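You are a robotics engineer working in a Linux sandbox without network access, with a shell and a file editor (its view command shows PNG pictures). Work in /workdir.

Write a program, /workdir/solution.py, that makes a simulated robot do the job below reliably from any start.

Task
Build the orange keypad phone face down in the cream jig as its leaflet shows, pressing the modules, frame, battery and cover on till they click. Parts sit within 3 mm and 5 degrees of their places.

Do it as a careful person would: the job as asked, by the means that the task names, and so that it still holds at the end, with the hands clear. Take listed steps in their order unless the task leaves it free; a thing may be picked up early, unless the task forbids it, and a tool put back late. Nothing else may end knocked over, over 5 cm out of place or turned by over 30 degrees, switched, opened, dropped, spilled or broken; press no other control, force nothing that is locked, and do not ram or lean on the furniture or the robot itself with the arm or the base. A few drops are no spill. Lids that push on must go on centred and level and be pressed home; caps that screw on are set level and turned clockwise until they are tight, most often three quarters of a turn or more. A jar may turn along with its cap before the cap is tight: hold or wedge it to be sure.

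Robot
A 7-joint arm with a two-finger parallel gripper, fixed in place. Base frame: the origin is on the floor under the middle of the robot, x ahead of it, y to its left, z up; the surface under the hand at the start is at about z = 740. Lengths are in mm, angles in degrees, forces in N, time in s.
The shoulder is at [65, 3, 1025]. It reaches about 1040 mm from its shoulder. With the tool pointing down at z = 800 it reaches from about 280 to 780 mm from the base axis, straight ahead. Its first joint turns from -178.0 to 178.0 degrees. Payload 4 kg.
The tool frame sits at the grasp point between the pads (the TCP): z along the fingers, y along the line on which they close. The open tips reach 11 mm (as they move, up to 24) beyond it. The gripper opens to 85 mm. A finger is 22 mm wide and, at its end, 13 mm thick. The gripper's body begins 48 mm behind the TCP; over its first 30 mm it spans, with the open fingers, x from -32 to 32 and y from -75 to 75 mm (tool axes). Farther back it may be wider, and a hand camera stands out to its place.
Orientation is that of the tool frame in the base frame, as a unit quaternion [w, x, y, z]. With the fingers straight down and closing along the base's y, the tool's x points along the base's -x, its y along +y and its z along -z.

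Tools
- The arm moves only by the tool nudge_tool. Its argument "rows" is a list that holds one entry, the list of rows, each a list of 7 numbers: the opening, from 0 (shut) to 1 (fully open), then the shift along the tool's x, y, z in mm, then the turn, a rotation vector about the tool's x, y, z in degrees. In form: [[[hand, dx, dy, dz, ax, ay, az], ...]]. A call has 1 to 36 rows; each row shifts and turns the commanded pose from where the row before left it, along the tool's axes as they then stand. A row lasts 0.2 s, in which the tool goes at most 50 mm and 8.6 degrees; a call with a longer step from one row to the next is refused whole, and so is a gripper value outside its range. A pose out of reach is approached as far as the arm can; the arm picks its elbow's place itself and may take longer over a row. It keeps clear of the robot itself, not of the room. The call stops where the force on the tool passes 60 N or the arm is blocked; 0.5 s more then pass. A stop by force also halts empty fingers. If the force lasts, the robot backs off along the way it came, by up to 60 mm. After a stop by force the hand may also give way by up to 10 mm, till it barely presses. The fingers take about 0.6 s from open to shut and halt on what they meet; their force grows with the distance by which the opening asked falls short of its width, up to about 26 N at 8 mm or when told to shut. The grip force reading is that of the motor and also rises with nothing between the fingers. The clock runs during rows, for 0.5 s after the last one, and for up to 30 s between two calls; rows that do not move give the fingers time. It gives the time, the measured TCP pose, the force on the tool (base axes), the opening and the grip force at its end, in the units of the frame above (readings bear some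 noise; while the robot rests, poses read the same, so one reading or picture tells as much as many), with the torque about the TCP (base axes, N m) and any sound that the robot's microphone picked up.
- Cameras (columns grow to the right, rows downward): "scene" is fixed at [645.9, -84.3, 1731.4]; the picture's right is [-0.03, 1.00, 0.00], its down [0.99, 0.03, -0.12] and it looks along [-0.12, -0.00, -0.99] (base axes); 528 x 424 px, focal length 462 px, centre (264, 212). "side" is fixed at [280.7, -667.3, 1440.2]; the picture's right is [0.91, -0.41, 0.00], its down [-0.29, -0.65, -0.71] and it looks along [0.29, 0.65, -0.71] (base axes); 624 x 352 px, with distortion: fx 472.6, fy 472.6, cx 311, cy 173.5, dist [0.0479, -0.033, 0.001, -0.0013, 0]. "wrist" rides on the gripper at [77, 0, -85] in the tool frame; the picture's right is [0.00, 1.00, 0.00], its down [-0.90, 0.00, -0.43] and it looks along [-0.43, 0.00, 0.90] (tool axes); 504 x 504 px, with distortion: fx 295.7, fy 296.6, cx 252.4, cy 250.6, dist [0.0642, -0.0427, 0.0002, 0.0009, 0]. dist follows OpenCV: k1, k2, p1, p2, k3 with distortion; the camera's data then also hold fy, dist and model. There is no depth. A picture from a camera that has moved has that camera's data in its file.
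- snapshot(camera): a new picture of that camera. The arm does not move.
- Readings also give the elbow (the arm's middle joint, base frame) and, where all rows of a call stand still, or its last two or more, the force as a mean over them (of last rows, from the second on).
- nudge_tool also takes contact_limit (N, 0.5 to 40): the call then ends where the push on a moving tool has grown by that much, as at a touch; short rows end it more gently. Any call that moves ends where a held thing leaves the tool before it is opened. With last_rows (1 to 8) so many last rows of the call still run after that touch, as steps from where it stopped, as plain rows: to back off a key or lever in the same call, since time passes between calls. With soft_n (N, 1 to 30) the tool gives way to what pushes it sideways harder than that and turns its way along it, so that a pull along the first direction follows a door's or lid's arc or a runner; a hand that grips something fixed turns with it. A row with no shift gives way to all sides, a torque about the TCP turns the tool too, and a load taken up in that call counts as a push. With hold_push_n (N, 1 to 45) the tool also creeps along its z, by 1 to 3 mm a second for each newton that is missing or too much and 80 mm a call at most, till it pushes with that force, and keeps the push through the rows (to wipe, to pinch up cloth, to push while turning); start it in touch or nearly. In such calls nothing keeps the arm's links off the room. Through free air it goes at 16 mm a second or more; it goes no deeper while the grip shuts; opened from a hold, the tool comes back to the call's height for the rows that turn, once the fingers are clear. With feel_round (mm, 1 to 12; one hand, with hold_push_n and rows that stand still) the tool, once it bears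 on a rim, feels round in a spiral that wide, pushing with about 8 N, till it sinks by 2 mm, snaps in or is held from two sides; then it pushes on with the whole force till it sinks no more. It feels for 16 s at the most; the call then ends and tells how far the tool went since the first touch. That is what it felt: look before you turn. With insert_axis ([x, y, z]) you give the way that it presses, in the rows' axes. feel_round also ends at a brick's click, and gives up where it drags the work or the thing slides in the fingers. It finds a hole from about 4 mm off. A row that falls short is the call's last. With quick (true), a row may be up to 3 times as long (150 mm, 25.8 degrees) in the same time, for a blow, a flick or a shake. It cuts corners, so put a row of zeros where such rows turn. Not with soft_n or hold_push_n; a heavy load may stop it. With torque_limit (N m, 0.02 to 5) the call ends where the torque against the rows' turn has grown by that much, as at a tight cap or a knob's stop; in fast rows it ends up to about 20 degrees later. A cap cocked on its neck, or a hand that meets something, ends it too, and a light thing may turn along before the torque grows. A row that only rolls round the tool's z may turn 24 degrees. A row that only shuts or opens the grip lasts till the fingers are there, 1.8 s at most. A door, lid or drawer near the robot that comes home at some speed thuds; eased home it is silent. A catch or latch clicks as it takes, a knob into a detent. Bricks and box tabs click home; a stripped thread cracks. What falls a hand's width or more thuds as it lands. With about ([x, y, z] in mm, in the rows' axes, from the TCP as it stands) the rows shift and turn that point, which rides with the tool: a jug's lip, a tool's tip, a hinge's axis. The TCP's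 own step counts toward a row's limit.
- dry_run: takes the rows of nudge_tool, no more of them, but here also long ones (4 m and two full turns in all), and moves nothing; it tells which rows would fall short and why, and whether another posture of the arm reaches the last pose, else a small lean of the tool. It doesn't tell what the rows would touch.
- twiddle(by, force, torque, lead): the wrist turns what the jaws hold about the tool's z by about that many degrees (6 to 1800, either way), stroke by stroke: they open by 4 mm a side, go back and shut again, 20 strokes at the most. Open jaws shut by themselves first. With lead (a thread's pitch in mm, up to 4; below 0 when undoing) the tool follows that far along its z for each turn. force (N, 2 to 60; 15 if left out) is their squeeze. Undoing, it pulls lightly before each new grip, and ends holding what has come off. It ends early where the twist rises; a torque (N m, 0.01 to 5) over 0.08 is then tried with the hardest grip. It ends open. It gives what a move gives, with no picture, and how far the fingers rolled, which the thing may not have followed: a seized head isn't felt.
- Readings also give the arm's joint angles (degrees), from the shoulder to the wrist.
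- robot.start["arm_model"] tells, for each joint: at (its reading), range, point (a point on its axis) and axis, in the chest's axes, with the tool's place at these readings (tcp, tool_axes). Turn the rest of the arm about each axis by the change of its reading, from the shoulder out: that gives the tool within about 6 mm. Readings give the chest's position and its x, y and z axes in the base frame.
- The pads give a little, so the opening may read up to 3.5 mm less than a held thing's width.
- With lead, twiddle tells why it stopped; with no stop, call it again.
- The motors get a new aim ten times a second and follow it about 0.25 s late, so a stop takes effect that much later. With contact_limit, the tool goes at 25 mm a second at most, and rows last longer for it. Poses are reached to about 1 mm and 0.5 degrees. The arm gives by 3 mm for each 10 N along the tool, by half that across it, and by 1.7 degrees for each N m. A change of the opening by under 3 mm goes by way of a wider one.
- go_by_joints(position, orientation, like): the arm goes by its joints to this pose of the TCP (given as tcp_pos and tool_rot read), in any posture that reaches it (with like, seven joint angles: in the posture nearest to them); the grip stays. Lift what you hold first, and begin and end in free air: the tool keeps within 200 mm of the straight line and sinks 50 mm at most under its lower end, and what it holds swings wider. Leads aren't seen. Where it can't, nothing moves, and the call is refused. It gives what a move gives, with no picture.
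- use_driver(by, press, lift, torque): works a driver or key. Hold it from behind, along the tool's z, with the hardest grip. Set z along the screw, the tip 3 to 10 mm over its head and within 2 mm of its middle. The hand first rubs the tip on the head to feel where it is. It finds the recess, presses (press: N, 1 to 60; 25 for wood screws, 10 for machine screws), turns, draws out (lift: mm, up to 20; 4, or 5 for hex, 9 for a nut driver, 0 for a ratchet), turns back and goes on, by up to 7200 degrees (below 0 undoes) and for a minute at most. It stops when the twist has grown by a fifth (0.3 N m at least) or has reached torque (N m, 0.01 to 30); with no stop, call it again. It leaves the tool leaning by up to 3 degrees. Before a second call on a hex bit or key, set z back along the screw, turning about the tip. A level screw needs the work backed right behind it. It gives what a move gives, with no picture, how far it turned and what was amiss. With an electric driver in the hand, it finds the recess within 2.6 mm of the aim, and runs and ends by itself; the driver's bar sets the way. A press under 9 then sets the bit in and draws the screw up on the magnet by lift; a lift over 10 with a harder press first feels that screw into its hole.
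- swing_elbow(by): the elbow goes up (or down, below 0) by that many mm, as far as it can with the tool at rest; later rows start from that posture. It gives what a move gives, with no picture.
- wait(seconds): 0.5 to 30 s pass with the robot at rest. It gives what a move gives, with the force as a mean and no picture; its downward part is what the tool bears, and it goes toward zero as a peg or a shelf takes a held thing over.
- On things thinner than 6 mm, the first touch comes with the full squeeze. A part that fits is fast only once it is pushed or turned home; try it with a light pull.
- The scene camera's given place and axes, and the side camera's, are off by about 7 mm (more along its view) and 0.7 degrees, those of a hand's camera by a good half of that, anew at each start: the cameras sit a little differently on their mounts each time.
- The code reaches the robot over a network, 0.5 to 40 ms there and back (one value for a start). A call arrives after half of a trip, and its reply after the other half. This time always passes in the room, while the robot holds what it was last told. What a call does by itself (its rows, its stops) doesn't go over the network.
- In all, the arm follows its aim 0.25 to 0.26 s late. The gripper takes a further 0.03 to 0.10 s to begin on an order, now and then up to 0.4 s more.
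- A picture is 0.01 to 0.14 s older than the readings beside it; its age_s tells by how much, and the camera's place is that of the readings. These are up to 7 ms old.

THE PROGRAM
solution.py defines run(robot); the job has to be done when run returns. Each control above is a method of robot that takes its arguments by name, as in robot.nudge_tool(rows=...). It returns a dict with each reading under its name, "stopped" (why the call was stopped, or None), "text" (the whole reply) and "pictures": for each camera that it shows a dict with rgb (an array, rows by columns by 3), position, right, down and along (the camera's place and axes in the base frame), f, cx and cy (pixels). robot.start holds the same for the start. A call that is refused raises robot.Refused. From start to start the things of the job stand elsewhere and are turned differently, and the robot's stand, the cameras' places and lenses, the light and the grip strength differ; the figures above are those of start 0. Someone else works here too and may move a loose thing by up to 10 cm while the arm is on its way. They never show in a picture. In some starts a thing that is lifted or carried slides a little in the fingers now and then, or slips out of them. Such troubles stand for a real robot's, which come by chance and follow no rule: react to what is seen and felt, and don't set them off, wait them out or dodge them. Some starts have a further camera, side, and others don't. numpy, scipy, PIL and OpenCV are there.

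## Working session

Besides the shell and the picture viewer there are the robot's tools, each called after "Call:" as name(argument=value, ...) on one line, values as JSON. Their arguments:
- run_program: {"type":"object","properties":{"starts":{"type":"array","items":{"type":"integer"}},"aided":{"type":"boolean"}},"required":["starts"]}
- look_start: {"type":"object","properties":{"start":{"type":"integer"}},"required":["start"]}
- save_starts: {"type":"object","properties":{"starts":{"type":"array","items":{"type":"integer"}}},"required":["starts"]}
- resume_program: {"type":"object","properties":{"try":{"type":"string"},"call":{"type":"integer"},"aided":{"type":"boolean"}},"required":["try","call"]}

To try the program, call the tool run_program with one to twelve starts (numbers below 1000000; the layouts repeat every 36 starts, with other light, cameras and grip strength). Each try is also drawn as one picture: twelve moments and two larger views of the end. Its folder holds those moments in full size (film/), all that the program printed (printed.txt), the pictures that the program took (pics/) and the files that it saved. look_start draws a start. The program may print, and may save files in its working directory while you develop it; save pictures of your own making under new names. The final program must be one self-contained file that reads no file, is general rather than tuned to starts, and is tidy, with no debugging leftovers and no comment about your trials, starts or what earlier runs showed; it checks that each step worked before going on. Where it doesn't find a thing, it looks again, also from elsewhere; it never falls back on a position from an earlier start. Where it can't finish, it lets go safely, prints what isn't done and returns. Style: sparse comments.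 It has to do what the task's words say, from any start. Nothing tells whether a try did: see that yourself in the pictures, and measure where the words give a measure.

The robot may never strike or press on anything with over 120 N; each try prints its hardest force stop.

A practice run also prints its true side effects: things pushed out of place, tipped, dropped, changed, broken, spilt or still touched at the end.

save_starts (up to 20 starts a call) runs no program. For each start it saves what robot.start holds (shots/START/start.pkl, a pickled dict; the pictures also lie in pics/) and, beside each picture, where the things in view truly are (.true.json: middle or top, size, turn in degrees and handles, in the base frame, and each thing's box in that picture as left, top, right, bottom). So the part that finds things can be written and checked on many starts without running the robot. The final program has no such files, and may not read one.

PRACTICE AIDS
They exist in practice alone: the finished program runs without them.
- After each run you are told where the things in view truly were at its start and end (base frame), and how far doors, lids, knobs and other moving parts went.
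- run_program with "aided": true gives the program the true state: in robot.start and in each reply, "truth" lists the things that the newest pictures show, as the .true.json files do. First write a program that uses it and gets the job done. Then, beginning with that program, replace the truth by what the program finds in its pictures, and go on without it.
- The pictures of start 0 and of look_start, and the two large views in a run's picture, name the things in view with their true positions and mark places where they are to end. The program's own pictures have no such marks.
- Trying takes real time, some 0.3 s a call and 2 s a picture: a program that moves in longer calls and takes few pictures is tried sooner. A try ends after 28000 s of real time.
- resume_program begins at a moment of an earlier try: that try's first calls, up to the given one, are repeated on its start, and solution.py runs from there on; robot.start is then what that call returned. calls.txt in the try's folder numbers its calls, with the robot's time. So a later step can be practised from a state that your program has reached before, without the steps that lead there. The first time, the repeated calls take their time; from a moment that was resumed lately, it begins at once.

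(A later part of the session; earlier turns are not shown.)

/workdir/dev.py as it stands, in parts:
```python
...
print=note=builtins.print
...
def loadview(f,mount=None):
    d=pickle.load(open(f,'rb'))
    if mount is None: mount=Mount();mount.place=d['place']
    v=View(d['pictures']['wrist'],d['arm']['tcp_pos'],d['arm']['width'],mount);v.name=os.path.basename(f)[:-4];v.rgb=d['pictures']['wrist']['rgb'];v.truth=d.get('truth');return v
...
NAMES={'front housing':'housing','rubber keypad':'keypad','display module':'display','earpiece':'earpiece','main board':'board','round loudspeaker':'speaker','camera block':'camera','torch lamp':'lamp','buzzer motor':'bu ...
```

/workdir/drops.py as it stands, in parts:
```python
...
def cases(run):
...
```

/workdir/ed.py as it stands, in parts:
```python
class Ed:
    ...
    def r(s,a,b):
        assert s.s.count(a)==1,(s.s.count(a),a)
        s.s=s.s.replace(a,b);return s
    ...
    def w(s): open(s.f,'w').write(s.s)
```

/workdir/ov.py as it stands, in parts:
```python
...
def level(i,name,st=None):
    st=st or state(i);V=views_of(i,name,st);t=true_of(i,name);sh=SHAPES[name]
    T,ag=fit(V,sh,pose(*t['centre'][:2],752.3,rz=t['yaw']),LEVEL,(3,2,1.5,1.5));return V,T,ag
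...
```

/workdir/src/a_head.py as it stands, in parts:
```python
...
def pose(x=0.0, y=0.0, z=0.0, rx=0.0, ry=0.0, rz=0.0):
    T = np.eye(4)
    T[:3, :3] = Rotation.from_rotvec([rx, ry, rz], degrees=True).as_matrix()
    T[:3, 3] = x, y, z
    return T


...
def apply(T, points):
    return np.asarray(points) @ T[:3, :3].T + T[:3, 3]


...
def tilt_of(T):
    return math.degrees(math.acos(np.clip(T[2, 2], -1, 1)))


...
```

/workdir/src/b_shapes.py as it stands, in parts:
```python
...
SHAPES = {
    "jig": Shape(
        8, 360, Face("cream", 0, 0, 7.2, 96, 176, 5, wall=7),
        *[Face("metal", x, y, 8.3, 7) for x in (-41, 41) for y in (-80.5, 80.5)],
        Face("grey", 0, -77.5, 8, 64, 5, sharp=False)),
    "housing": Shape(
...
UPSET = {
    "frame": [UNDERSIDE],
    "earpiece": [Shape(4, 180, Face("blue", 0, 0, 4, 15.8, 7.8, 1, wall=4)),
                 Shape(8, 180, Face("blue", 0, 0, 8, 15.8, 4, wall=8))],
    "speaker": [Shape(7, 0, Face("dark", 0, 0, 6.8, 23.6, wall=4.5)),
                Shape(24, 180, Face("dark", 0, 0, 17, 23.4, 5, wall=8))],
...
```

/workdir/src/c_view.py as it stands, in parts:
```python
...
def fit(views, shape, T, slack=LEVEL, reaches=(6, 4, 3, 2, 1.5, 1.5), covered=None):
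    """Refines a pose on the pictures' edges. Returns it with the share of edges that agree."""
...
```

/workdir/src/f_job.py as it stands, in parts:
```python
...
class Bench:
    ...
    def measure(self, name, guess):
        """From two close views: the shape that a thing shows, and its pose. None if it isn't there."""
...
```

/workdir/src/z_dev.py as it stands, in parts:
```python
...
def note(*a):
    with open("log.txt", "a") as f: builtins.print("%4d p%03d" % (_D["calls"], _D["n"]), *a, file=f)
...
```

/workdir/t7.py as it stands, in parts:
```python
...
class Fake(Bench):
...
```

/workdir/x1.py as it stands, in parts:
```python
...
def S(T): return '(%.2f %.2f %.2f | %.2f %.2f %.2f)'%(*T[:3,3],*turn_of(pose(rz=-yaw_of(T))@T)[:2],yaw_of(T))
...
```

```bash
cd /workdir; cat src/g_build.py src/z_dev.py; cat t7.py t7b.py t2.py x8.py
```

```text
# ---------------------------------------------------------------- building the phone

class Builder(Bench):
    def crowding(self, name, tool, width):
        """A cost for fingers that come near other things, and for a low hand beyond the trays."""
        hand = apply(tool, [(x, y * (49 + 0.35 * width), -44) for x in (-32, 32) for y in (-1, 1)] + [(95, 0, -70)])
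        low = np.clip((self.table + SAFE_HEIGHT - 10 - hand[:, 2]) / 15, 0, 1)
        cramped = np.maximum(0, 2 - self.clearance(name, fingertips(tool, width)))
        return 3 * (cramped.max() + cramped.mean()) + max(0.0, ((self.outside(hand) - KIT_MARGIN) * low).max()) / 4

    def rest_for(self, name):
        """Where to put a part down for a change of grip. An upset module goes where there is room to tip it over."""
        if self.upset(name) and SHAPES[name].small:
            return self.nests["housing"] @ pose(rz=90)
        nest = self.nests[PARTS[name].spare if PARTS[name].spare in self.fitted else name]
        return pose(*nest[:3, 3], rz=yaw_of(self.nests[name]))

    def choose_grip(self, name, to_seat, failed):
        shape, T = self.showing[name], self.where[name]
        floor = self.table + TRAY_HEIGHT if self.on_nest(T) else apply(T, shape.corners)[:, 2].min()

        def cost(option):
            base, grip = option
            grip.final &= to_seat and (self.on_nest(T) or not shape.small)
            goal = self.phone @ PARTS[name].seat if grip.final else self.rest_for(name)
            tried = sum(np.allclose(grip.tool[:2], other.tool[:2], atol=3) and grip.width == other.width
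                        and grip.tool[:2, 0] @ other.tool[:2, 0] > 0.9 for other in failed)
            return (base + 4 * (not grip.final) + 3 * tried + strain(T @ grip.tool) + strain(goal @ grip.tool)
                    + self.crowding(name, T @ grip.tool, grip.width))

        best = min(grips_for(name, shape, T, floor), key=cost)
        note("  grip", best[1].label, best[1].final, round(cost(best), 1))  #D
        return best[1]

    def holding(self):
        return self.arm.opening > self.grip.width - 3.5

    def pick(self, name, grip):
        arm, shape, T = self.arm, self.showing[name], self.where[name]
        arm.hand = hand_for(grip.width + 11)
        approach = T @ grip.tool @ pose(z=-shape.height - 6)
        self.travel(approach)
        if arm.miss(approach) > 3:
            raise Mishap(f"the {name} is out of reach this way")
        seen, agree = fit([self.snapshot()], shape, T, (50, 50, 0, 0, 0, 0 if shape.small else 50), (4, 3, 2, 1.5))
        note("  before", S(inv(T) @ seen), round(agree, 2))  #D
        if agree < 0.4 or gap(seen, T) > 2:
            raise Mishap(f"the {name} is no longer where it was")
        T = self.where[name] = shifted(T, *(seen[:3, 3] - T[:3, 3]) / 2)
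        target = T @ grip.tool
        arm.move(target @ pose(z=-1), pace=2.5, contact_limit=3)
        if grip.final or self.on_nest(T) and not self.upset(name):
            arm.settle(target, (1.0, 0.7, 0.4))
        else:
            arm.settle(target @ pose(z=-1), (0.7, 0.7, 1.0))
            closing = (tip_reach(grip.width) - tip_reach(arm.opening)) * -target[2, 2]
            arm.sound(closing + 2, closing + 0.5)
        self.handled.add(name)
        arm.set_opening(*(max(0, grip.width + extra) for extra in (2, -1.5, -5, -9)))
        off = inv(target) @ arm.pose
        self.held, self.grip = name, grip
        self.hold = inv(grip.tool @ pose(off[0, 3], 0, off[2, 3], ry=turn_of(off)[1]))
        note("  shut", arm.opening, arm.force, off[:3, 3])  #D
        if not self.holding() or arm.opening > grip.width + 2:
            self.release()
            raise Mishap(f"the grip on the {name} missed")
        arm.withdraw(12)
        if not self.holding():
            raise Mishap(f"the {name} slipped out")

    def release(self):
        """Opens the fingers a little, where they are, and draws them off."""
        arm, name, width = self.arm, self.held, max(self.arm.opening, self.grip.width)
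        if self.holding():
            self.where[name] = arm.pose @ self.hold
        arm.set_opening(width - 2.5, width + 1, width + 4.5)
        self.held = None
        arm.withdraw(self.showing[name].height + 6)

    def set_down(self, goal):
        over = goal @ inv(self.hold) @ pose(z=-4)
        lowest = fingertips(over, self.grip.width)[:, 2].min()
        over = shifted(over, dz=max(0.0, self.table + NEST_HEIGHT + 2.5 - lowest))
        self.travel(shifted(over, dz=6))
        self.arm.move(over, pace=2.5, contact_limit=3)
        self.arm.push(2.5, calls=5)
        note("  down", S(inv(goal) @ self.arm.pose @ self.hold), self.arm.opening)  #D
        self.arm.ease()
        self.release()

    def let_go(self):
        """Frees the hand after a mishap."""
        for _ in range(3):
            try:
                if self.held and not self.holding():
                    start, end = self.where[self.held], self.arm.pose @ self.hold
                    midway = end + (start - end) * min(0.7, 70 / (gap(start, end) + 1))
                    self.where[self.held] = pose(*midway[:2, 3], self.table + NEST_HEIGHT / 2, rz=yaw_of(start))
                    self.held = None
                self.arm.withdraw(12)
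                if self.held:
                    self.set_down(self.rest_for(self.held))
                return
            except Mishap as why:
                print(why)
        if self.held:
            self.arm.push(2.5, calls=8)
            self.release()

    def check_hold(self, name):
        """Measures how the part sits between the pads."""
        shape, view = SHAPES[name], self.snapshot()
        expected = view.tool @ self.hold
        T, agree = fit([view], shape, expected, (50, 50, 0, 0, 0, 0 if shape.small else 50))
        slid = gap(T, expected) > (1.5 if shape.small else 2.5)
        note("  hold", S(inv(expected) @ T), round(agree, 2), self.arm.opening)  #D
        if not shape.small:
            tipped, more = fit([view], shape, T, (50, 50, 20, 20, 0, 50))
            off = inv(T) @ tipped
            slid |= more > agree + 0.12 and (tilt_of(off) > 2.5 or abs(off[2, 3]) > 1.3)
            note("  hold free", S(off), round(more, 2))  #D
        if slid or agree < (0.35 if shape.small else 0.55) or not self.holding():
            raise Mishap(f"the {name} has slid in the fingers")
        if agree > 0.65:
            self.hold = inv(view.tool) @ T

    def insert(self, name):
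        arm, part, snaps = self.arm, PARTS[name], self.arm.snaps
        seat = self.phone @ part.seat
        self.travel(shifted(seat @ inv(self.hold), dz=part.hover + 7))
        self.check_hold(name)
        for dx, dy in ((0, -0.3), (0, 0.4), (0, -1), (0.7, -0.3), (-0.7, -0.3), (0, 1.1), (0, -1.7)):
            over = seat @ pose(dx, dy, part.hover) @ inv(self.hold)
            arm.move(over, pace=4)
            arm.settle(over, (0.3, 0.3, 1.0))
            note("  hover", S(inv(seat) @ arm.pose @ self.hold))  #D
            arm.push(3)
            note("  push3", S(inv(seat) @ arm.pose @ self.hold), arm.force)  #D
            arm.push(6)
            note("  push6", S(inv(seat) @ arm.pose @ self.hold), arm.force, arm.snaps - snaps)  #D
            home = arm.snaps > snaps or min((inv(seat) @ arm.pose @ self.hold)[2, 3], arm.tips - seat[2, 3] - part.rim) < 0.5
            arm.ease()
            if not self.holding():
                raise Mishap(f"the {name} slipped out")
            if home:
                self.release()
                return
            arm.move(arm.aim @ pose(z=-3), soft_n=30, pace=2)
        raise Mishap(f"the {name} does not go in")

    def press(self, name, forces):
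        """Presses on a part with shut fingers, no harder than it takes to snap. Tells how high it then stands."""
        arm, snaps = self.arm, self.arm.snaps
        spot = self.phone @ PARTS[name].seat @ pose(*PARTS[name].spot, rz=90)
        arm.hand = 0.0
        self.travel(spot @ pose(z=tip_reach(0) + 5) @ DOWNWARD)
        for force in forces:
            arm.push(force)
            height = arm.tips - spot[2, 3]
            note("  press", force, round(height, 2), arm.force, arm.snaps - snaps)  #D
            if arm.snaps > snaps:
                break
        arm.ease()
        arm.withdraw(10)
        return height

    def inspect(self, name):
        """Looks whether a part lies on its seat, and brings the phone's pose up to date."""
        view = self.look(SHAPES["housing"], self.phone @ pose(z=PARTS[name].seat[2, 3]))
        seat = self.phone @ PARTS[name].seat
        T, agree = refit(view, SHAPES[name], seat)
        turned = abs(wrap(yaw_of(T) - yaw_of(seat)))
        note("  inspect", S(inv(seat) @ T), round(agree, 2), round(colour_match(view, SHAPES[name], T), 2))  #D
        if agree < 0.4 or gap(T, seat) > 2 or turned > (6 if SHAPES[name].small else 2.5):
            return False
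        self.where[name] = T
        order = self.fitted + [name]
        base = [other for other in order if SHAPES[other].long][-1]
        expected = shifted(self.phone @ PARTS[base].seat, *(T - seat)[:2, 3] * (1 if base == name else 0.5))
        T, agree = refit(view, SHAPES[base], expected, self.hidden_by(order[order.index(base) + 1:]))
        note("  base", base, S(inv(self.phone @ PARTS[base].seat) @ T), round(agree, 2))  #D
        if agree > 0.5:
            self.phone = T @ inv(PARTS[base].seat)
        return True

    def secure(self, name, snaps):
        """Makes sure that a part which has been let go on its seat is home."""
        part = PARTS[name]
        seen = self.inspect(name)
        if part.snaps and self.arm.snaps > snaps:
            return True
        if not seen or not part.spot:
            return seen
        height = self.press(name, (4, 8, 14, 22, 30) if part.snaps else (4,))
        home = self.arm.snaps > snaps if part.snaps else height < 0.6
        return self.inspect(name) and home or part.snaps and home

    def roll(self, grips, goals):
        """Tips the frame a quarter turn, by the grip and to the goal that suit the arm best."""
        def cost(pair):
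            tools = [T @ pair[0].tool for T in (self.where["frame"], pair[1])]
            return sum(strain(tool) + 10 * max(0.0, tilt_of(tool @ DOWNWARD) - 55) for tool in tools)

        grip, goal = min(itertools.product(grips, goals), key=cost)
        note("  roll", grip.label, round(cost((grip, goal)), 1))  #D
        self.pick("frame", grip)
        self.set_down(goal)

    def turn_over(self):
        """Stands the upturned frame on its long side in the empty jig, and takes it on from there with a new grip."""
        jig = self.locate("jig") @ pose(z=JIG_HEIGHT)
        on_edge = [jig @ pose(z=UNDERSIDE.w / 2, ry=turn) @ pose(z=-UNDERSIDE.top / 2) for turn in (-90, 90)]
        self.roll([Grip(turn, 0, -63, 11.7, 2, 48) for turn in (-90, 90)], on_edge)
        self.where["frame"], self.showing["frame"] = self.where["frame"] @ FLIP, SHAPES["frame"]
        self.roll([Grip(turn, 0, -55.2, 14.5, 17.5, 48) for turn in (-90, 90)], [self.nests["frame"] @ pose(rz=180)])

    def tip_over(self, name):
        """Turns an upset module onto its next face. It is held by the pads' corners, with the hand leaning far over."""
        shape, rest, T = self.showing[name], self.rest_for(name), self.where[name]
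        turned = wrap(yaw_of(T) - yaw_of(rest), shape.period) if shape.period else 0
        self.where[name] = pose(*T[:3, 3], rz=yaw_of(rest) + turned)
        self.pick(name, Grip(0, 0, 8, 9.9, shape.w, 60))
        self.set_down(rest @ pose(0, -3, shape.height / 2, rx=-80) @ pose(z=-shape.height / 2))
        self.where[name] = rest

    def on_rest(self, name):
        shape, rest, T = self.showing[name], self.rest_for(name), self.where[name]
        return gap(T, rest) < 14 and (not shape.period or abs(wrap(yaw_of(T) - yaw_of(rest), shape.period)) < 25)

    def tidy_frame(self):
        """A frame that lies about goes on its own nest, right side up, before the work begins."""
        failed, nest = [], self.nests["frame"]
        for _ in range(10):
            try:
                T = self.locate("frame")
                if gap(T, nest) > 12 or abs(wrap(yaw_of(T) - yaw_of(nest))) > 10:
                    failed.append(self.choose_grip("frame", False, failed))
                    self.pick("frame", failed[-1])
                    self.set_down(nest)
                    failed.pop()
                elif self.upset("frame"):
                    self.turn_over()
                else:
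                    return
            except Mishap as why:
                print(why)
                self.let_go()
        raise Unfinished("the frame could not be moved out of the way")

    def find_seat(self):
        """Measures the jig by sight, and its height by touch."""
        arm, jig = self.arm, self.locate("jig")
        view = self.snapshot()

        def darkness(y):
            lines = [[(x, y + dy, JIG_HEIGHT) for x in range(-28, 29)] for dy in (0, 6.5 * np.sign(y))]
            label, margin = view.sample(view.project(apply(jig, lines))).mean(axis=(1, 2))
            return 1 - label / margin

        note("  label", round(darkness(-77.5), 2), round(darkness(77.5), 2))  #D
        if darkness(77.5) > darkness(-77.5):
            self.where["jig"] = jig = jig @ pose(rz=180)
        arm.hand = 0.0
        self.travel(jig @ pose(z=JIG_HEIGHT + tip_reach(0) + 8, rz=90) @ DOWNWARD)
        if not arm.push(3, calls=4):
            raise Unfinished("the jig was not felt where it was seen")
        dz = arm.tips + 0.1 - self.table - JIG_HEIGHT
        note("  touch", round(dz, 2))  #D
        arm.withdraw(10)
        self.correct_height(dz)
        self.table += dz
        self.phone = self.where["jig"] @ pose(z=JIG_HEIGHT)

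    def fit_part(self, name):
        failed = []
        for _ in range(16):
            try:
                T, snaps = self.locate(name), self.arm.snaps
                if self.upset(name) and SHAPES[name].small and self.on_rest(name):
                    self.tip_over(name)
                    continue
                if not self.upset(name) and gap(T, self.phone @ PARTS[name].seat) < 2 and self.secure(name, snaps):
                    return
                grip = self.choose_grip(name, True, failed)
                failed.append(grip)
                self.pick(name, grip)
                failed.clear()
                if not grip.final:
                    self.set_down(self.rest_for(name))
                    continue
                self.insert(name)
                if self.secure(name, snaps):
                    return
                print(f"the {name} is not home yet")
            except Mishap as why:
                print(why)
                self.let_go()
        raise Unfinished(f"the {name} could not be fitted")

    def build(self):
        self.arm.face_forward()
        self.take_stock()
        self.tidy_frame()
        self.find_seat()
        for name in PARTS:
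            note("==", name)  #D
            self.fit_part(name)
            self.fitted.append(name)

    def stand_clear(self):
        if self.held:
            self.let_go()
        self.arm.move(raised(self.arm.aim, self.table + 150))


def run(robot):
    builder = Builder(robot)
    try:
        builder.build()
    except (Mishap, Unfinished, robot.Refused) as why:
        print(f"Stopped: {why}. Not fitted: {', '.join(name for name in PARTS if name not in builder.fitted)}.")
    else:
        print("The phone is built.")
    try:
        builder.stand_clear()
    except (Mishap, robot.Refused) as why:
        print(f"The hand could not be raised: {why}")


import pickle, builtins
np.set_printoptions(precision=2, suppress=True, linewidth=200)
_D = {"n": 0, "calls": 0, "clock": 0, "truth": None}
_KNOWN = {'clock','tcp_pos','tool_rot','wrist_force','mean force','torque','width','grasp_force','joint angles','elbow',"joints allow a turn about the tool's z of",'chest position','chest axes'}
def S(T): return '(%.2f %.2f %.2f | %.1f %.1f %.2f)' % (*T[:3, 3], *turn_of(pose(rz=-yaw_of(T)) @ T)[:2], yaw_of(T))
def note(*a):
    with open("log.txt", "a") as f: builtins.print("%4d p%03d" % (_D["calls"], _D["n"]), *a, file=f)
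def print(*a):
    note("PRINT", *a); builtins.print(*a)
def note_reply(arm, reply):
    _D["calls"] += reply.get("clock", 0) > 0
    extra = [l for l in reply.get("text", "").split("\n") if l.split(":")[0] not in _KNOWN]
    if extra and _D["calls"]: note("    !", extra, reply.get("stopped"), arm.pose[:3, 3], arm.opening)
def note_picture(bench, reply):
    picture = reply['pictures']['wrist']
    _D["n"] += 1; _D["calls"] += 1
    pickle.dump({"pictures": {"wrist": picture}, "arm": {"tcp_pos": bench.arm.pose[:3, 3], "width": bench.arm.opening}, "place": bench.mount.place, "truth": reply.get("truth")}, open("%03d.pkl" % _D["n"], "wb"))
from drops import *
class Fake(Bench):
    def __init__(s,views):
        s.table=740.;s.tray=pose(rz=-90);s.where={};s.showing=dict(SHAPES);s.nests={};s.views=list(views)
    def look(s,*a,**k): return s.views.pop(0)
import builtins
note=lambda *a:None
import dev;dev.note=note
if __name__=='__main__':
  C=sorted(cases('027'),key=lambda c:c['name'])
  for i,c in enumerate(C):
    n=c['name'];V=[loadview(f) for f in c['close']];t=[x for x in V[-1].truth if NAMES.get(x['name'])==n][0];g=np.array(t['centre'])
    t0=time.time();r=Fake(V).measure(n,pose(g[0]+3,g[1]-3,746))
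    # wide search
    H=[loadview(f) for f in c['high']];b=Fake([]);cands=b.candidates(n,H,True,pose(*c['last'][:3]));g0=c['truth']['centre']
    print(i,n[:4],t['tilt'],t['foot_top_z'][0],r and (([SHAPES[n]]+UPSET[n]).index(r[0]),r[1][:2,3]-g[:2],round(r[1][2,3],1),round(wrap(yaw_of(r[1])-t['yaw'],r[0].period or 1))),[round(gap(T,pose(*g0))) for T in cands],round(time.time()-t0,1))
from t7 import *
C=sorted(cases('027'),key=lambda c:c['name'])
for i,c in enumerate(C):
    n=c['name'];V=[loadview(f) for f in c['close']];t=[x for x in V[-1].truth if NAMES.get(x['name'])==n][0];g=np.array(t['centre'])
    t0=time.time();r=Fake(V).measure(n,pose(g[0]+3,g[1]-3,746))
    print(i,n[:4],t['tilt'],t['foot_top_z'][0],r and (([SHAPES[n]]+UPSET[n]).index(r[0]),apply(r[1],(0,0,r[0].height/2))-g,'tilt',round(tilt_of(r[1]))),round(time.time()-t0,1))
from st import *
import dev
from multiprocessing import Pool
cv2.setNumThreads(1)
class Fake(Bench):
    def __init__(s,st):
        s.table,s.tray,s.where,s.nests=740.,st['tray'],st['where'],st['nests'];s.upturned=False
    def look(s,*a): return s.V.pop(0)
def one(i):
    st=state(i);b=Fake(st);R={}
    for name in (sys.argv[1:] or [n for n in st['index'] if n!='frame']):
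        out=[];dev.note=lambda *a:out.append(a)
        b.V=views_of(i,name,st);t=true_of(i,name);g=st['where'][name]
        if t and gap(g,pose(*t['centre']))>10: g=pose(*t['centre'][:2],752)
        t0=time.time();T=b.measure(name,g)
        d={a[0].strip():a for a in out}
        if 'measured' not in d: R[name]=None;continue
        z=float(d['stereo'][2].split()[2]);ag,col=d['measured'][3:5]
        m=[float(x) for x in d['measured'][2].strip('()').replace('|','').split()]
        e=(m[0]-t['centre'][0],m[1]-t['centre'][1],wrap(m[5]-t['yaw'],SHAPES[name].period or 1e-6)) if t else (0,0,wrap(m[5]+90,180))
        R[name]=(T is not None,*e,m[2],z,d['stereo'][3],ag,col,time.time()-t0)
    return R
if __name__=='__main__':
    R=Pool(2).map(one,range(36))
    for name in R[0]:
        A=np.array([r[name] for r in R if r[name]],float)
        print('%-9s'%name,'fail',[i for i,r in enumerate(R) if not r[name] or not r[name][0]],'notlevel',[i for i,r in enumerate(R) if r[name] and r[name][4] not in (740,752)],'maxerr',abs(A[:,1:4]).max(0),'z %.1f..%.1f'%(A[:,5].min(),A[:,5].max()),'agree min %.2f med %.2f'%(A[:,7].min(),np.median(A[:,7])),'loss %.2f'%(A[:,6]-A[:,7]).max(),'col min %.2f'%A[:,8].min(),'t %.1f'%A[:,9].mean())
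    pickle.dump(R,open('t2.pk','wb'))
def run(robot):
    b = Builder(robot); arm = b.arm
    rng = np.random.default_rng(int(abs(robot.start['tcp_pos'][0]*1000+robot.start['wrist_force'][0]*100)) + int(robot.start['pictures']['wrist']['rgb'].sum()))
    arm.face_forward(); b.take_stock()
    b.phone = b.where['jig'] @ pose(z=8)
    for name in rng.permutation(["earpiece","speaker","buzzer","camera","lamp"]):
        name = str(name)
        note("==", name)
        try:
            T = b.locate(name)
            b.pick(name, b.choose_grip(name, True, []))
            seat = b.phone @ PARTS[name].seat
            goal = shifted(seat @ inv(b.hold), dz=10)
            level = max(b.clear_height(between(arm.aim, goal, s)) for s in np.linspace(0,1,9))
            arm.move(raised(arm.aim, level))
            lean = rng.choice([0, 0, 25, 45])
            if lean:
                arm.move(arm.aim @ pose(z=24) @ pose(ry=lean) @ pose(z=-24))
                goal = goal @ pose(z=24) @ pose(ry=lean) @ pose(z=-24)
            rows = arm.steps(arm.aim, raised(goal, arm.aim[2,3]), 25)
            k = int(rng.integers(0, max(2, len(rows) - 9)))
            h = hand_for(b.grip.width + 3.5)
            rows = [[arm.hand if i < k else h, *map(float, r)] for i, r in enumerate(rows[:k + 5])]
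            arm.read(robot.nudge_tool(rows=[rows])); arm.aim = arm.pose.copy(); arm.hand = h
            note("dropped", name, lean, k, arm.stopped)
        except Mishap as why:
            note("REAL", name, why)
            if b.held and b.holding(): b.let_go()
        b.held = None
        arm.aim = arm.pose.copy()
        last = pose(*(arm.pose @ b.hold)[:2, 3], 752)
        note("last", name, S(last))
        for aside in (-60, 60):
            b.look(SHAPES[name], last, aside, 230); note("HIGH", name)
        t = [x for x in robot.snapshot(camera="wrist")["truth"] if x["name"] == {v: k for k, v in NAMES.items()}[name]]
        if t:
            note("truth", name, t[0])
            T = pose(*t[0]["centre"][:2], 746)
            for aside in (0, -55 if T[1, 3] > 0 else 55):
                b.look(SHAPES[name], T, aside); note("CLOSE", name)
NAMES={'front housing':'housing','rubber keypad':'keypad','display module':'display','earpiece':'earpiece','main board':'board','round loudspeaker':'speaker','camera block':'camera','torch lamp':'lamp','buzzer motor':'buzzer','middle frame':'frame','block battery':'battery','battery cover':'cover'}
```

```bash
cd /workdir; cat dev.py drops.py st.py; cat > t7c.py <<'E'
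from t7 import *
import dev
C=sorted(cases('027'),key=lambda c:c['name'])
for i,c in enumerate(C):
    out=[];dev.note=lambda *a:out.append(a)
    n=c['name'];V=[loadview(f) for f in c['close']];t=[x for x in V[-1].truth if NAMES.get(x['name'])==n][0];g=np.array(t['centre'])
    t0=time.time();r=Fake(V).measure(n,pose(g[0]+3,g[1]-3,746))
    print(i,n[:4],t['tilt'],t['foot_top_z'],r and (([SHAPES[n]]+UPSET[n]).index(r[0]),apply(r[1],(0,0,r[0].height/2))-g,'tilt',round(tilt_of(r[1]))),round(time.time()-t0,1))
    if r is None or tilt_of(r[1])>1:
        for a in out: print('     ',*a)
E
python t7c.py
```

```text
import pickle,glob,os,sys,json,time
_src=''.join(open(f).read() for f in sorted(glob.glob('/workdir/src/[a-y]_*.py')))
exec(compile(_src,'src','exec'))
exec(open('/workdir/src/z_dev.py').read())
print=note=builtins.print
np.set_printoptions(precision=2,suppress=True,linewidth=160)
def loadview(f,mount=None):
    d=pickle.load(open(f,'rb'))
    if mount is None: mount=Mount();mount.place=d['place']
    v=View(d['pictures']['wrist'],d['arm']['tcp_pos'],d['arm']['width'],mount);v.name=os.path.basename(f)[:-4];v.rgb=d['pictures']['wrist']['rgb'];v.truth=d.get('truth');return v
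def overlay(v,items,scale=3,crop=True,size=None):
    im=cv2.resize(v.rgb,None,fx=scale,fy=scale,interpolation=cv2.INTER_CUBIC);U=[]
    for sh,T in items:
        e=Edges(v,sh,T,1.5)
        if not len(e.points): continue
        uv=v.project(apply(T,e.points));ok=(abs(e.misfit(T))<.8)&(e.weight>0);U.append(uv)
        for p,k in zip((uv+.5)*scale-.5,ok): cv2.circle(im,(int(round(p[0])),int(round(p[1]))),1,(0,255,255) if k else (255,0,255),-1)
    if crop and U:
        U=np.concatenate(U);a=np.maximum(U.min(0)-10,0)*scale;b=(U.max(0)+10)*scale;im=im[int(a[1]):int(b[1]),int(a[0]):int(b[0])]
    return im
def sheet(ims,cols,size,f='/workdir/v/o.png',labels=None):
    W,H=size;rows=(len(ims)+cols-1)//cols;o=np.zeros((rows*H,cols*W,3),np.uint8)
    for i,im in enumerate(ims):
        s=min(W/im.shape[1],H/im.shape[0]);im=cv2.resize(im,(min(W,int(im.shape[1]*s)),min(H,int(im.shape[0]*s))),interpolation=cv2.INTER_AREA if s<1 else cv2.INTER_CUBIC)
        if labels: cv2.putText(im,str(labels[i]),(3,14),0,.5,(255,255,0),1)
        o[(i//cols)*H:(i//cols)*H+im.shape[0],(i%cols)*W:(i%cols)*W+im.shape[1]]=im
    cv2.imwrite(f,o[...,::-1])
NAMES={'front housing':'housing','rubber keypad':'keypad','display module':'display','earpiece':'earpiece','main board':'board','round loudspeaker':'speaker','camera block':'camera','torch lamp':'lamp','buzzer motor':'buzzer','middle frame':'frame','block battery':'battery','battery cover':'cover'}
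from dev import *
import re,ast
def cases(run):
    out=[]
    for d in sorted(glob.glob('runs/%s*'%run)):
        c=None
        for l in open(d+'/log.txt'):
            w=l.split()
            if w[2]=='==': c={'d':d,'name':w[3],'high':[],'close':[],'how':''};out.append(c)
            elif w[2] in('dropped','REAL'): c['how']=' '.join(w[2:6]) if w[2]=='dropped' else 'REAL '+' '.join(w[4:12])
            elif w[2]=='HIGH': c['high'].append(d+'/'+w[1][1:]+'.pkl')
            elif w[2]=='CLOSE': c['close'].append(d+'/'+w[1][1:]+'.pkl')
            elif w[2]=='truth': c['truth']=ast.literal_eval(l[l.index('{'):])
            elif w[2]=='last': c['last']=[float(x) for x in re.findall(r'-?\d+\.\d*',l.split('last')[1])]
    return [c for c in out if c['close']]
if __name__=='__main__':
    C=sorted(cases(sys.argv[1]),key=lambda c:c['name']);ims=[];lab=[]
    for i,c in enumerate(C):
        t=c['truth'];print(i,c['d'][-2:],c['name'],c['how'],t['centre'],t['yaw'],t['tilt'],t['foot_top_z'],'last',c['last'][:2])
        if t['tilt']>3:
          for f in c['close']:
            v=loadview(f);u=v.project(np.array(t['centre'])).astype(int)
            ims.append(v.rgb[max(u[1]-45,0):u[1]+45,max(u[0]-45,0):u[0]+45]);lab.append('%d %s %d'%(i,c['name'][:4],t['tilt']))
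    sheet(ims,8,(240,240),labels=lab)
from dev import *
import re
def state(i): return pickle.load(open(f'data/{i}/state.pk','rb'))
def views_of(i,name,st=None):
    st=st or state(i); m=Mount(); m.place=st['place']
    return [loadview(f'data/{i}/{n:03d}.pkl',m) for n in st['index'][name]]
from tab import truth as truth0
def true_of(i,name):
    for k,v in truth0(i).items():
        if NAMES.get(k)==name: return v
if __name__=='__main__':
  for i in range(36):
    st=state(i);L=open(f'data/{i}/log.txt').read().splitlines();t=true_of(i,'frame')
    f=st['where']['frame'];j=st['where']['jig']
    sc=lambda n:'/'.join(re.findall(r'\((?:np.float64\()?(0\.\d+)\)?,',[l for l in L if 'cand '+n in l][-1]))
    mid=(st['nests']['keypad'][:2,3]+st['nests']['board'][:2,3])/2
    print(i,[l.split(None,2)[2] for l in L if 'MISS' in l or 'WRONG' in l],'frame',sc('frame'),'err %.0f %.0f'%(gap(f,pose(*t['centre'])),wrap(yaw_of(f)-t['yaw'])),'jig',sc('jig'),(j[:2,3]-mid).round(),round(yaw_of(j)),'lamp',sc('lamp'),'cam',sc('camera'),'ear',sc('earp'),'buz',sc('buzz'),'brd',sc('board'))
0 buzz 0 [745.0, 750.0] (0, array([ 0.1,  0. , -0.5]), 'tilt', 0) 2.8
1 buzz 0 [745.0, 750.0] (0, array([ 0.71,  0.23, -0.5 ]), 'tilt', 0) 2.3
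2 buzz 0 [740.0, 745.0] (0, array([0.18, 0.41, 0.14]), 'tilt', 10) 1.8
        stereo (689.80 -86.35 740.68 | -8.8 5.6 -90.03) 0.88 (690.03 -86.93 740.00 | 0.0 0.0 -89.49) 0.62
        measured buzzer 0 (689.80 -86.35 740.68 | -8.8 5.6 -90.03) 0.88 0.83 0.87 False
        stereo (691.23 -80.50 749.27 | -17.1 47.5 -94.24) 0.79 (690.24 -87.97 740.00 | 0.0 0.0 -88.54) 0.7
        measured buzzer 1 (691.23 -80.50 749.27 | -17.1 47.5 -94.24) 0.79 0.4 0 False
        stereo (691.07 -88.85 739.96 | 14.4 -12.1 -86.09) 0.83 (691.17 -88.34 745.00 | 0.0 0.0 -84.82) 0.71
        measured buzzer 2 (691.07 -88.85 739.96 | 14.4 -12.1 -86.09) 0.83 0.79 0 False
3 buzz 180 [745.0, 750.0] (1, array([-1.29,  0.34, -5.11]), 'tilt', 31) 1.7
        stereo (640.91 -160.82 744.54 | -20.8 27.3 -97.92) 0.59 (640.81 -161.75 740.00 | 0.0 0.0 -95.98) 0.45
        measured buzzer 0 (640.91 -160.82 744.54 | -20.8 27.3 -97.92) 0.59 0.47 0.38 False
        stereo (640.33 -160.43 740.75 | -14.0 27.6 -99.51) 1.0 (642.46 -161.54 745.00 | 0.0 0.0 -95.51) 0.64
        measured buzzer 1 (640.33 -160.43 740.75 | -14.0 27.6 -99.51) 1.0 0.89 0 False
        stereo (642.57 -161.22 745.01 | 5.1 30.5 -104.82) 0.94 (643.55 -161.25 752.00 | 0.0 0.0 -95.93) 0.63
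        measured buzzer 2 (642.57 -161.22 745.01 | 5.1 30.5 -104.82) 0.94 0.43 0 False
4 buzz 0 [740.0, 745.0] (0, array([ 0.46, -0.38, -0.5 ]), 'tilt', 0) 1.8
5 buzz 0 [745.0, 750.0] (0, array([ 0.54,  0.35, -0.5 ]), 'tilt', 0) 2.4
6 buzz 0 [752.0, 757.0] (0, array([ 0.43,  0.11, -0.5 ]), 'tilt', 0) 2.6
7 came 0 [745.0, 753.0] (0, array([ 0.47, -0.67,  0.  ]), 'tilt', 0) 1.5
8 came 90 [745.0, 757.0] (0, array([0.38, 0.43, 0.71]), 'tilt', 57) 2.4
        stereo (689.47 -168.19 749.53 | -2.3 -56.9 -49.00) 0.61 (686.51 -168.02 740.00 | 0.0 0.0 -51.16) 0.42
        measured camera 0 (689.47 -168.19 749.53 | -2.3 -56.9 -49.00) 0.61 0.87 0.61 False
        stereo (686.67 -164.99 740.47 | -8.0 24.1 -115.51) 0.69 (688.37 -167.49 745.00 | 0.0 0.0 -114.46) 0.53
        measured camera 1 (686.67 -164.99 740.47 | -8.0 24.1 -115.51) 0.69 0.91 0 False
        stereo (687.60 -167.63 743.97 | -1.2 -3.4 -114.90) 0.88 (687.07 -167.21 740.00 | 0.0 0.0 -112.80) 0.78
        measured camera 2 (687.60 -167.63 743.97 | -1.2 -3.4 -114.90) 0.88 0.9 0 False
9 came 0 [745.0, 753.0] (0, array([0.72, 0.17, 0.  ]), 'tilt', 0) 1.8
10 came 180 [745.0, 753.0] (1, array([0.12, 0.96, 2.24]), 'tilt', 37) 2.5
        stereo (636.73 -216.38 749.75 | 0.6 35.6 -132.01) 0.62 (635.26 -218.07 745.00 | 0.0 0.0 -41.61) 0.38
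        measured camera 0 (636.73 -216.38 749.75 | 0.6 35.6 -132.01) 0.62 0.9 0.1 False
        stereo (637.76 -215.30 748.03 | 0.8 36.7 -132.03) 0.82 (635.60 -217.53 745.00 | 0.0 0.0 -132.46) 0.71
        measured camera 1 (637.76 -215.30 748.03 | 0.8 36.7 -132.03) 0.82 0.9 0 False
        stereo (641.14 -214.87 731.30 | -6.7 -1.4 -44.06) 0.58 (637.98 -219.93 740.00 | 0.0 0.0 -133.52) 0.4
        measured camera 2 (637.98 -219.93 740.00 | 0.0 0.0 -133.52) 0.4 0.91 0 False
11 came 0 [752.0, 760.0] (0, array([0.24, 0.31, 0.  ]), 'tilt', 0) 3.2
12 came 180 [745.0, 753.0] (1, array([-0.03,  0.24,  0.  ]), 'tilt', 0) 3.4
13 came 0 [745.0, 753.0] (0, array([0.4 , 0.55, 0.  ]), 'tilt', 0) 1.8
14 earp 0 [745.0, 749.0] (0, array([-0.4 , -0.16,  0.  ]), 'tilt', 0) 2.2
15 earp 49 [744.0, 760.0] (0, array([-0.29,  0.07,  0.16]), 'tilt', 49) 2.9
        stereo (715.96 -155.76 750.84 | 11.5 -47.3 -47.20) 0.86 (711.07 -158.39 740.00 | 0.0 0.0 -77.67) 0.41
        measured earpiece 0 (715.96 -155.76 750.84 | 11.5 -47.3 -47.20) 0.86 0.79 0.96 False
        stereo (716.09 -155.40 751.48 | 12.9 -49.9 -44.35) 0.99 (711.22 -158.88 740.00 | 0.0 0.0 -78.27) 0.46
        measured earpiece 1 (716.09 -155.40 751.48 | 12.9 -49.9 -44.35) 0.99 0.51 0 False
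        stereo (713.82 -161.52 748.64 | -15.7 -41.0 -64.95) 0.68 (717.29 -156.40 745.00 | 0.0 0.0 -106.77) 0.48
        measured earpiece 2 (713.82 -161.52 748.64 | -15.7 -41.0 -64.95) 0.68 0.55 0 False
16 earp 90 [745.0, 753.0] (2, array([-0.23,  0.06,  0.  ]), 'tilt', 0) 2.3
17 earp 180 [745.0, 749.0] (1, array([-0.05,  0.22,  0.  ]), 'tilt', 0) 1.5
18 earp 0 [740.0, 744.0] (0, array([-0.1 , -0.32,  0.  ]), 'tilt', 0) 1.9
19 earp 0 [752.0, 756.0] (0, array([-0.05,  0.32,  0.  ]), 'tilt', 0) 2.3
20 earp 0 [752.0, 756.0] (0, array([ 0.  , -0.39,  0.  ]), 'tilt', 0) 2.6
21 lamp 0 [745.0, 753.0] (0, array([-0.29, -0.57,  0.  ]), 'tilt', 0) 1.3
22 lamp 0 [745.0, 753.0] (0, array([-0.4 , -0.28,  0.  ]), 'tilt', 0) 1.7
23 lamp 0 [745.0, 753.0] (0, array([-0.4 , -0.49,  0.  ]), 'tilt', 0) 1.2
24 lamp 90 [743.0, 761.0] (2, array([1.59, 0.25, 2.13]), 'tilt', 26) 1.8
        stereo (744.41 -204.89 751.08 | 16.4 -53.1 -95.18) 0.43 (741.54 -201.15 740.00 | 0.0 0.0 -90.00) 0.31
        measured lamp 0 (744.41 -204.89 751.08 | 16.4 -53.1 -95.18) 0.43 0.66 0.1 False
        stereo (743.67 -200.49 745.93 | -5.2 -7.8 -89.70) 0.53 (741.67 -201.22 740.00 | 0.0 0.0 -89.70) 0.47
        measured lamp 1 (741.67 -201.22 740.00 | 0.0 0.0 -89.70) 0.47 0.58 0 False
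        stereo (743.53 -201.64 747.84 | 12.5 -22.9 -138.61) 0.76 (744.08 -199.27 745.00 | 0.0 0.0 -139.30) 0.6
        measured lamp 2 (743.53 -201.64 747.84 | 12.5 -22.9 -138.61) 0.76 0.65 0 False
25 lamp 0 [752.0, 760.0] (0, array([0.21, 0.13, 0.  ]), 'tilt', 0) 1.5
26 lamp 90 [743.0, 761.0] (2, array([-0.7 ,  0.09, -0.11]), 'tilt', 13) 2.1
        stereo (684.47 -178.95 736.97 | -21.8 2.6 -92.91) 0.6 (690.99 -179.03 745.00 | 0.0 0.0 -90.00) 0.5
        measured lamp 1 (690.99 -179.03 745.00 | 0.0 0.0 -90.00) 0.5 0.41 0 False
        stereo (687.96 -177.39 745.05 | -6.7 -10.6 -70.50) 0.71 (690.83 -175.82 752.00 | 0.0 0.0 -67.55) 0.56
        measured lamp 2 (687.96 -177.39 745.05 | -6.7 -10.6 -70.50) 0.71 0.48 0 False
27 lamp 180 [745.0, 753.0] (1, array([1.25, 0.57, 2.52]), 'tilt', 1) 2.5
        stereo (736.72 -216.87 745.03 | -5.8 0.6 -89.90) 0.47 (737.47 -216.95 745.00 | 0.0 0.0 -89.90) 0.45
        measured lamp 0 (737.47 -216.95 745.00 | 0.0 0.0 -89.90) 0.45 0.72 0.0 False
        stereo (738.34 -215.46 747.52 | 1.3 -0.4 -89.79) 0.82 (735.47 -219.09 740.00 | 0.0 0.0 -90.00) 0.58
        measured lamp 1 (738.34 -215.46 747.52 | 1.3 -0.4 -89.79) 0.82 0.7 0 False
        stereo (736.84 -215.71 747.08 | -5.0 -12.5 173.29) 0.67 (738.02 -216.78 745.00 | 0.0 0.0 170.15) 0.64
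        measured lamp 2 (738.02 -216.78 745.00 | 0.0 0.0 170.15) 0.64 0.68 0 False
28 lamp 180 [745.0, 753.0] (1, array([0.83, 1.03, 1.91]), 'tilt', 1) 2.3
        stereo (750.31 -278.24 739.07 | 0.8 -21.8 -87.51) 0.53 (751.17 -276.22 745.00 | 0.0 0.0 -87.51) 0.42
        measured lamp 0 (750.31 -278.24 739.07 | 0.8 -21.8 -87.51) 0.53 0.71 0.15 False
        stereo (751.92 -274.96 746.91 | 1.3 0.2 -91.28) 0.85 (751.48 -275.72 745.00 | 0.0 0.0 -90.00) 0.54
        measured lamp 1 (751.92 -274.96 746.91 | 1.3 0.2 -91.28) 0.85 0.72 0 False
        stereo (754.29 -280.59 752.35 | 51.2 9.4 171.13) 0.56 (751.95 -275.77 745.00 | 0.0 0.0 -177.09) 0.44
        measured lamp 2 (754.29 -280.59 752.35 | 51.2 9.4 171.13) 0.56 0.67 0 False
29 spea 0 [752.0, 759.0] (0, array([ 0.01, -0.37,  0.5 ]), 'tilt', 0) 2.2
30 spea 0 [752.0, 759.0] (0, array([ 0.08, -0.43,  0.5 ]), 'tilt', 0) 1.5
31 spea 0 [752.0, 759.0] (0, array([-0.4 ,  0.11,  0.5 ]), 'tilt', 0) 2.5
32 spea 180 [745.0, 752.0] (1, array([0.26, 0.15, 0.5 ]), 'tilt', 0) 1.3
33 spea 90 [735.0, 769.0] (2, array([ 6.93, -1.21,  5.  ]), 'tilt', 0) 3.1
34 spea 0 [745.0, 752.0] (0, array([0.21, 0.42, 0.5 ]), 'tilt', 0) 2.4
35 spea 0 [752.0, 759.0] (0, array([-0.11, -0.14,  0.5 ]), 'tilt', 0) 2.7
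36 spea 0 [745.0, 752.0] (0, array([-0.28, -0.64,  0.5 ]), 'tilt', 0) 2.5
```

```bash
cd /workdir; cat ed.py; python - <<'E'
from ed import Ed
e=Ed('src/c_w_search.py')
e.r('''    level, less = max((fit(views, shape, seed) for seed in seeds), key=lambda item: item[1])
    alike = abs(T[2, 3] - level[2, 3]) < 1.5 + shape.small and (tilt_of(T) < 150 / shape.h or shape.small and less > 0.6)
    note("  stereo", S(T), round(agree, 2), S(level), round(less, 2))  #D
    if less > agree - (0.2 if alike else 0.08) or T[2, 3] < min(floors) - 2:
        return level, less
    return T, agree
''','''    level, less = max((fit(views, shape, seed) for seed in seeds), key=lambda item: item[1])
    note("  stereo", S(T), round(agree, 2), S(level), round(less, 2))  #D
    alike = abs(T[2, 3] - level[2, 3]) < 1.5 and tilt_of(T) < 150 / shape.h
    flat = less > agree - (0.2 if alike else 0.08) or shape.small and (less > 0.52 or agree < 0.7)
    return (level, less) if flat or T[2, 3] < min(floors) - 2 else (T, agree)
''').w()
E
python t7c.py | grep -v '^  '
```

```text
class Ed:
    def __init__(s,f): s.f='/workdir/src/'+f;s.s=open(s.f).read()
    def r(s,a,b):
        assert s.s.count(a)==1,(s.s.count(a),a)
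        s.s=s.s.replace(a,b);return s
    def cut(s,a,b,new):
        i=s.s.index(a);j=s.s.index(b,i) if b else len(s.s);s.s=s.s[:i]+new+s.s[j:];return s
    def w(s): open(s.f,'w').write(s.s)
0 buzz 0 [745.0, 750.0] (0, array([ 0.1,  0. , -0.5]), 'tilt', 0) 3.7
1 buzz 0 [745.0, 750.0] (0, array([ 0.71,  0.23, -0.5 ]), 'tilt', 0) 3.7
2 buzz 0 [740.0, 745.0] (0, array([0.18, 0.41, 0.14]), 'tilt', 10) 3.0
3 buzz 180 [745.0, 750.0] (1, array([-1.29,  0.34, -5.11]), 'tilt', 31) 3.1
4 buzz 0 [740.0, 745.0] (0, array([ 0.46, -0.38, -0.5 ]), 'tilt', 0) 2.4
5 buzz 0 [745.0, 750.0] (0, array([ 0.54,  0.35, -0.5 ]), 'tilt', 0) 2.4
6 buzz 0 [752.0, 757.0] (0, array([ 0.43,  0.11, -0.5 ]), 'tilt', 0) 2.6
7 came 0 [745.0, 753.0] (0, array([ 0.47, -0.67,  0.  ]), 'tilt', 0) 1.5
8 came 90 [745.0, 757.0] (0, array([0.38, 0.43, 0.71]), 'tilt', 57) 2.4
9 came 0 [745.0, 753.0] (0, array([0.72, 0.17, 0.  ]), 'tilt', 0) 1.7
10 came 180 [745.0, 753.0] (1, array([0.12, 0.96, 2.24]), 'tilt', 37) 2.4
11 came 0 [752.0, 760.0] (0, array([0.24, 0.31, 0.  ]), 'tilt', 0) 2.3
12 came 180 [745.0, 753.0] (1, array([-0.03,  0.24,  0.  ]), 'tilt', 0) 2.4
13 came 0 [745.0, 753.0] (0, array([0.4 , 0.55, 0.  ]), 'tilt', 0) 1.7
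14 earp 0 [745.0, 749.0] (0, array([-0.4 , -0.16,  0.  ]), 'tilt', 0) 2.1
15 earp 49 [744.0, 760.0] (0, array([-0.29,  0.07,  0.16]), 'tilt', 49) 2.8
16 earp 90 [745.0, 753.0] (2, array([-0.23,  0.06,  0.  ]), 'tilt', 0) 2.2
17 earp 180 [745.0, 749.0] (1, array([-0.05,  0.22,  0.  ]), 'tilt', 0) 1.5
18 earp 0 [740.0, 744.0] (0, array([-0.1 , -0.32,  0.  ]), 'tilt', 0) 2.0
19 earp 0 [752.0, 756.0] (0, array([-0.05,  0.32,  0.  ]), 'tilt', 0) 2.2
20 earp 0 [752.0, 756.0] (0, array([ 0.  , -0.39,  0.  ]), 'tilt', 0) 2.1
21 lamp 0 [745.0, 753.0] (0, array([-0.29, -0.57,  0.  ]), 'tilt', 0) 1.2
22 lamp 0 [745.0, 753.0] (0, array([-0.4 , -0.28,  0.  ]), 'tilt', 0) 1.7
23 lamp 0 [745.0, 753.0] (0, array([-0.4 , -0.49,  0.  ]), 'tilt', 0) 1.3
24 lamp 90 [743.0, 761.0] (2, array([1.59, 0.25, 2.13]), 'tilt', 26) 1.8
25 lamp 0 [752.0, 760.0] (0, array([0.21, 0.13, 0.  ]), 'tilt', 0) 1.4
26 lamp 90 [743.0, 761.0] (2, array([-0.7 ,  0.09, -0.11]), 'tilt', 13) 1.3
27 lamp 180 [745.0, 753.0] (1, array([1.25, 0.57, 2.52]), 'tilt', 1) 1.6
28 lamp 180 [745.0, 753.0] (1, array([0.83, 1.03, 1.91]), 'tilt', 1) 1.9
29 spea 0 [752.0, 759.0] (0, array([ 0.01, -0.37,  0.5 ]), 'tilt', 0) 2.0
30 spea 0 [752.0, 759.0] (0, array([ 0.08, -0.43,  0.5 ]), 'tilt', 0) 1.5
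31 spea 0 [752.0, 759.0] (0, array([-0.4 ,  0.11,  0.5 ]), 'tilt', 0) 2.8
32 spea 180 [745.0, 752.0] (1, array([0.26, 0.15, 0.5 ]), 'tilt', 0) 1.9
33 spea 90 [735.0, 769.0] (2, array([ 6.93, -1.21,  5.  ]), 'tilt', 0) 4.6
34 spea 0 [745.0, 752.0] (0, array([0.21, 0.42, 0.5 ]), 'tilt', 0) 2.8
35 spea 0 [752.0, 759.0] (0, array([-0.11, -0.14,  0.5 ]), 'tilt', 0) 2.1
36 spea 0 [745.0, 752.0] (0, array([-0.28, -0.64,  0.5 ]), 'tilt', 0) 2.3Traceback (most recent call last):
  File "<stdin>", line 2, in <module>
  File "/workdir/ed.py", line 2, in __init__
    def __init__(s,f): s.f='/workdir/src/'+f;s.s=open(s.f).read()
                                                 ~~~~^^^^^
FileNotFoundError: [Errno 2] No such file or directory: '/workdir/src/src/c_w_search.py'
```

```bash
cd /workdir; python - <<'E'
from ed import Ed
e=Ed('c_w_search.py')
e.r('''    level, less = max((fit(views, shape, seed) for seed in seeds), key=lambda item: item[1])
    alike = abs(T[2, 3] - level[2, 3]) < 1.5 + shape.small and (tilt_of(T) < 150 / shape.h or shape.small and less > 0.6)
    note("  stereo", S(T), round(agree, 2), S(level), round(less, 2))  #D
    if less > agree - (0.2 if alike else 0.08) or T[2, 3] < min(floors) - 2:
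        return level, less
    return T, agree
''','''    level, less = max((fit(views, shape, seed) for seed in seeds), key=lambda item: item[1])
    note("  stereo", S(T), round(agree, 2), S(level), round(less, 2))  #D
    alike = abs(T[2, 3] - level[2, 3]) < 1.5 and tilt_of(T) < 150 / shape.h
    flat = less > agree - (0.2 if alike else 0.08) or shape.small and (less > 0.52 or agree < 0.7)
    return (level, less) if flat or T[2, 3] < min(floors) - 2 else (T, agree)
''').w()
E
python t7c.py | grep -v '^  '| awk '$3!=0 || /None/ || !/\(0, array/'; ls data 2>/dev/null | head -3; ls runs | tail -30
```

```text
3 buzz 180 [745.0, 750.0] (1, array([ 0.46,  0.46, -0.5 ]), 'tilt', 0) 1.8
8 came 90 [745.0, 757.0] (2, array([ 0.07, -1.21, -5.  ]), 'tilt', 0) 2.5
10 came 180 [745.0, 753.0] (1, array([-0.4 ,  0.47,  0.  ]), 'tilt', 0) 2.4
12 came 180 [745.0, 753.0] (1, array([-0.03,  0.24,  0.  ]), 'tilt', 0) 2.1
15 earp 49 [744.0, 760.0] (0, array([-0.29,  0.07,  0.16]), 'tilt', 49) 2.7
16 earp 90 [745.0, 753.0] (2, array([-0.23,  0.06,  0.  ]), 'tilt', 0) 2.3
17 earp 180 [745.0, 749.0] (1, array([-0.05,  0.22,  0.  ]), 'tilt', 0) 1.5
24 lamp 90 [743.0, 761.0] (2, array([ 1.08, -0.27,  0.  ]), 'tilt', 0) 1.6
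26 lamp 90 [743.0, 761.0] (2, array([1.83, 0.18, 7.  ]), 'tilt', 0) 1.3
27 lamp 180 [745.0, 753.0] (2, array([ 1.02, -0.78,  3.  ]), 'tilt', 0) 1.6
28 lamp 180 [745.0, 753.0] (1, array([0.48, 0.28, 0.  ]), 'tilt', 0) 2.3
32 spea 180 [745.0, 752.0] (1, array([0.26, 0.15, 0.5 ]), 'tilt', 0) 1.1
33 spea 90 [735.0, 769.0] (2, array([ 2.65, -1.11,  6.  ]), 'tilt', 17) 3.0
023_start79
023_start85
023_start87
023_start88
023_start91
024_start73
024_start76
024_start87
024_start91
025_start55
025_start56
025_start57
025_start58
025_start59
025_start60
025_start61
025_start62
025_start63
025_start64
025_start65
025_start66
026_start64
027_start39
027_start4
027_start53
027_start55
027_start58
027_start59
027_start62
027_start64
```

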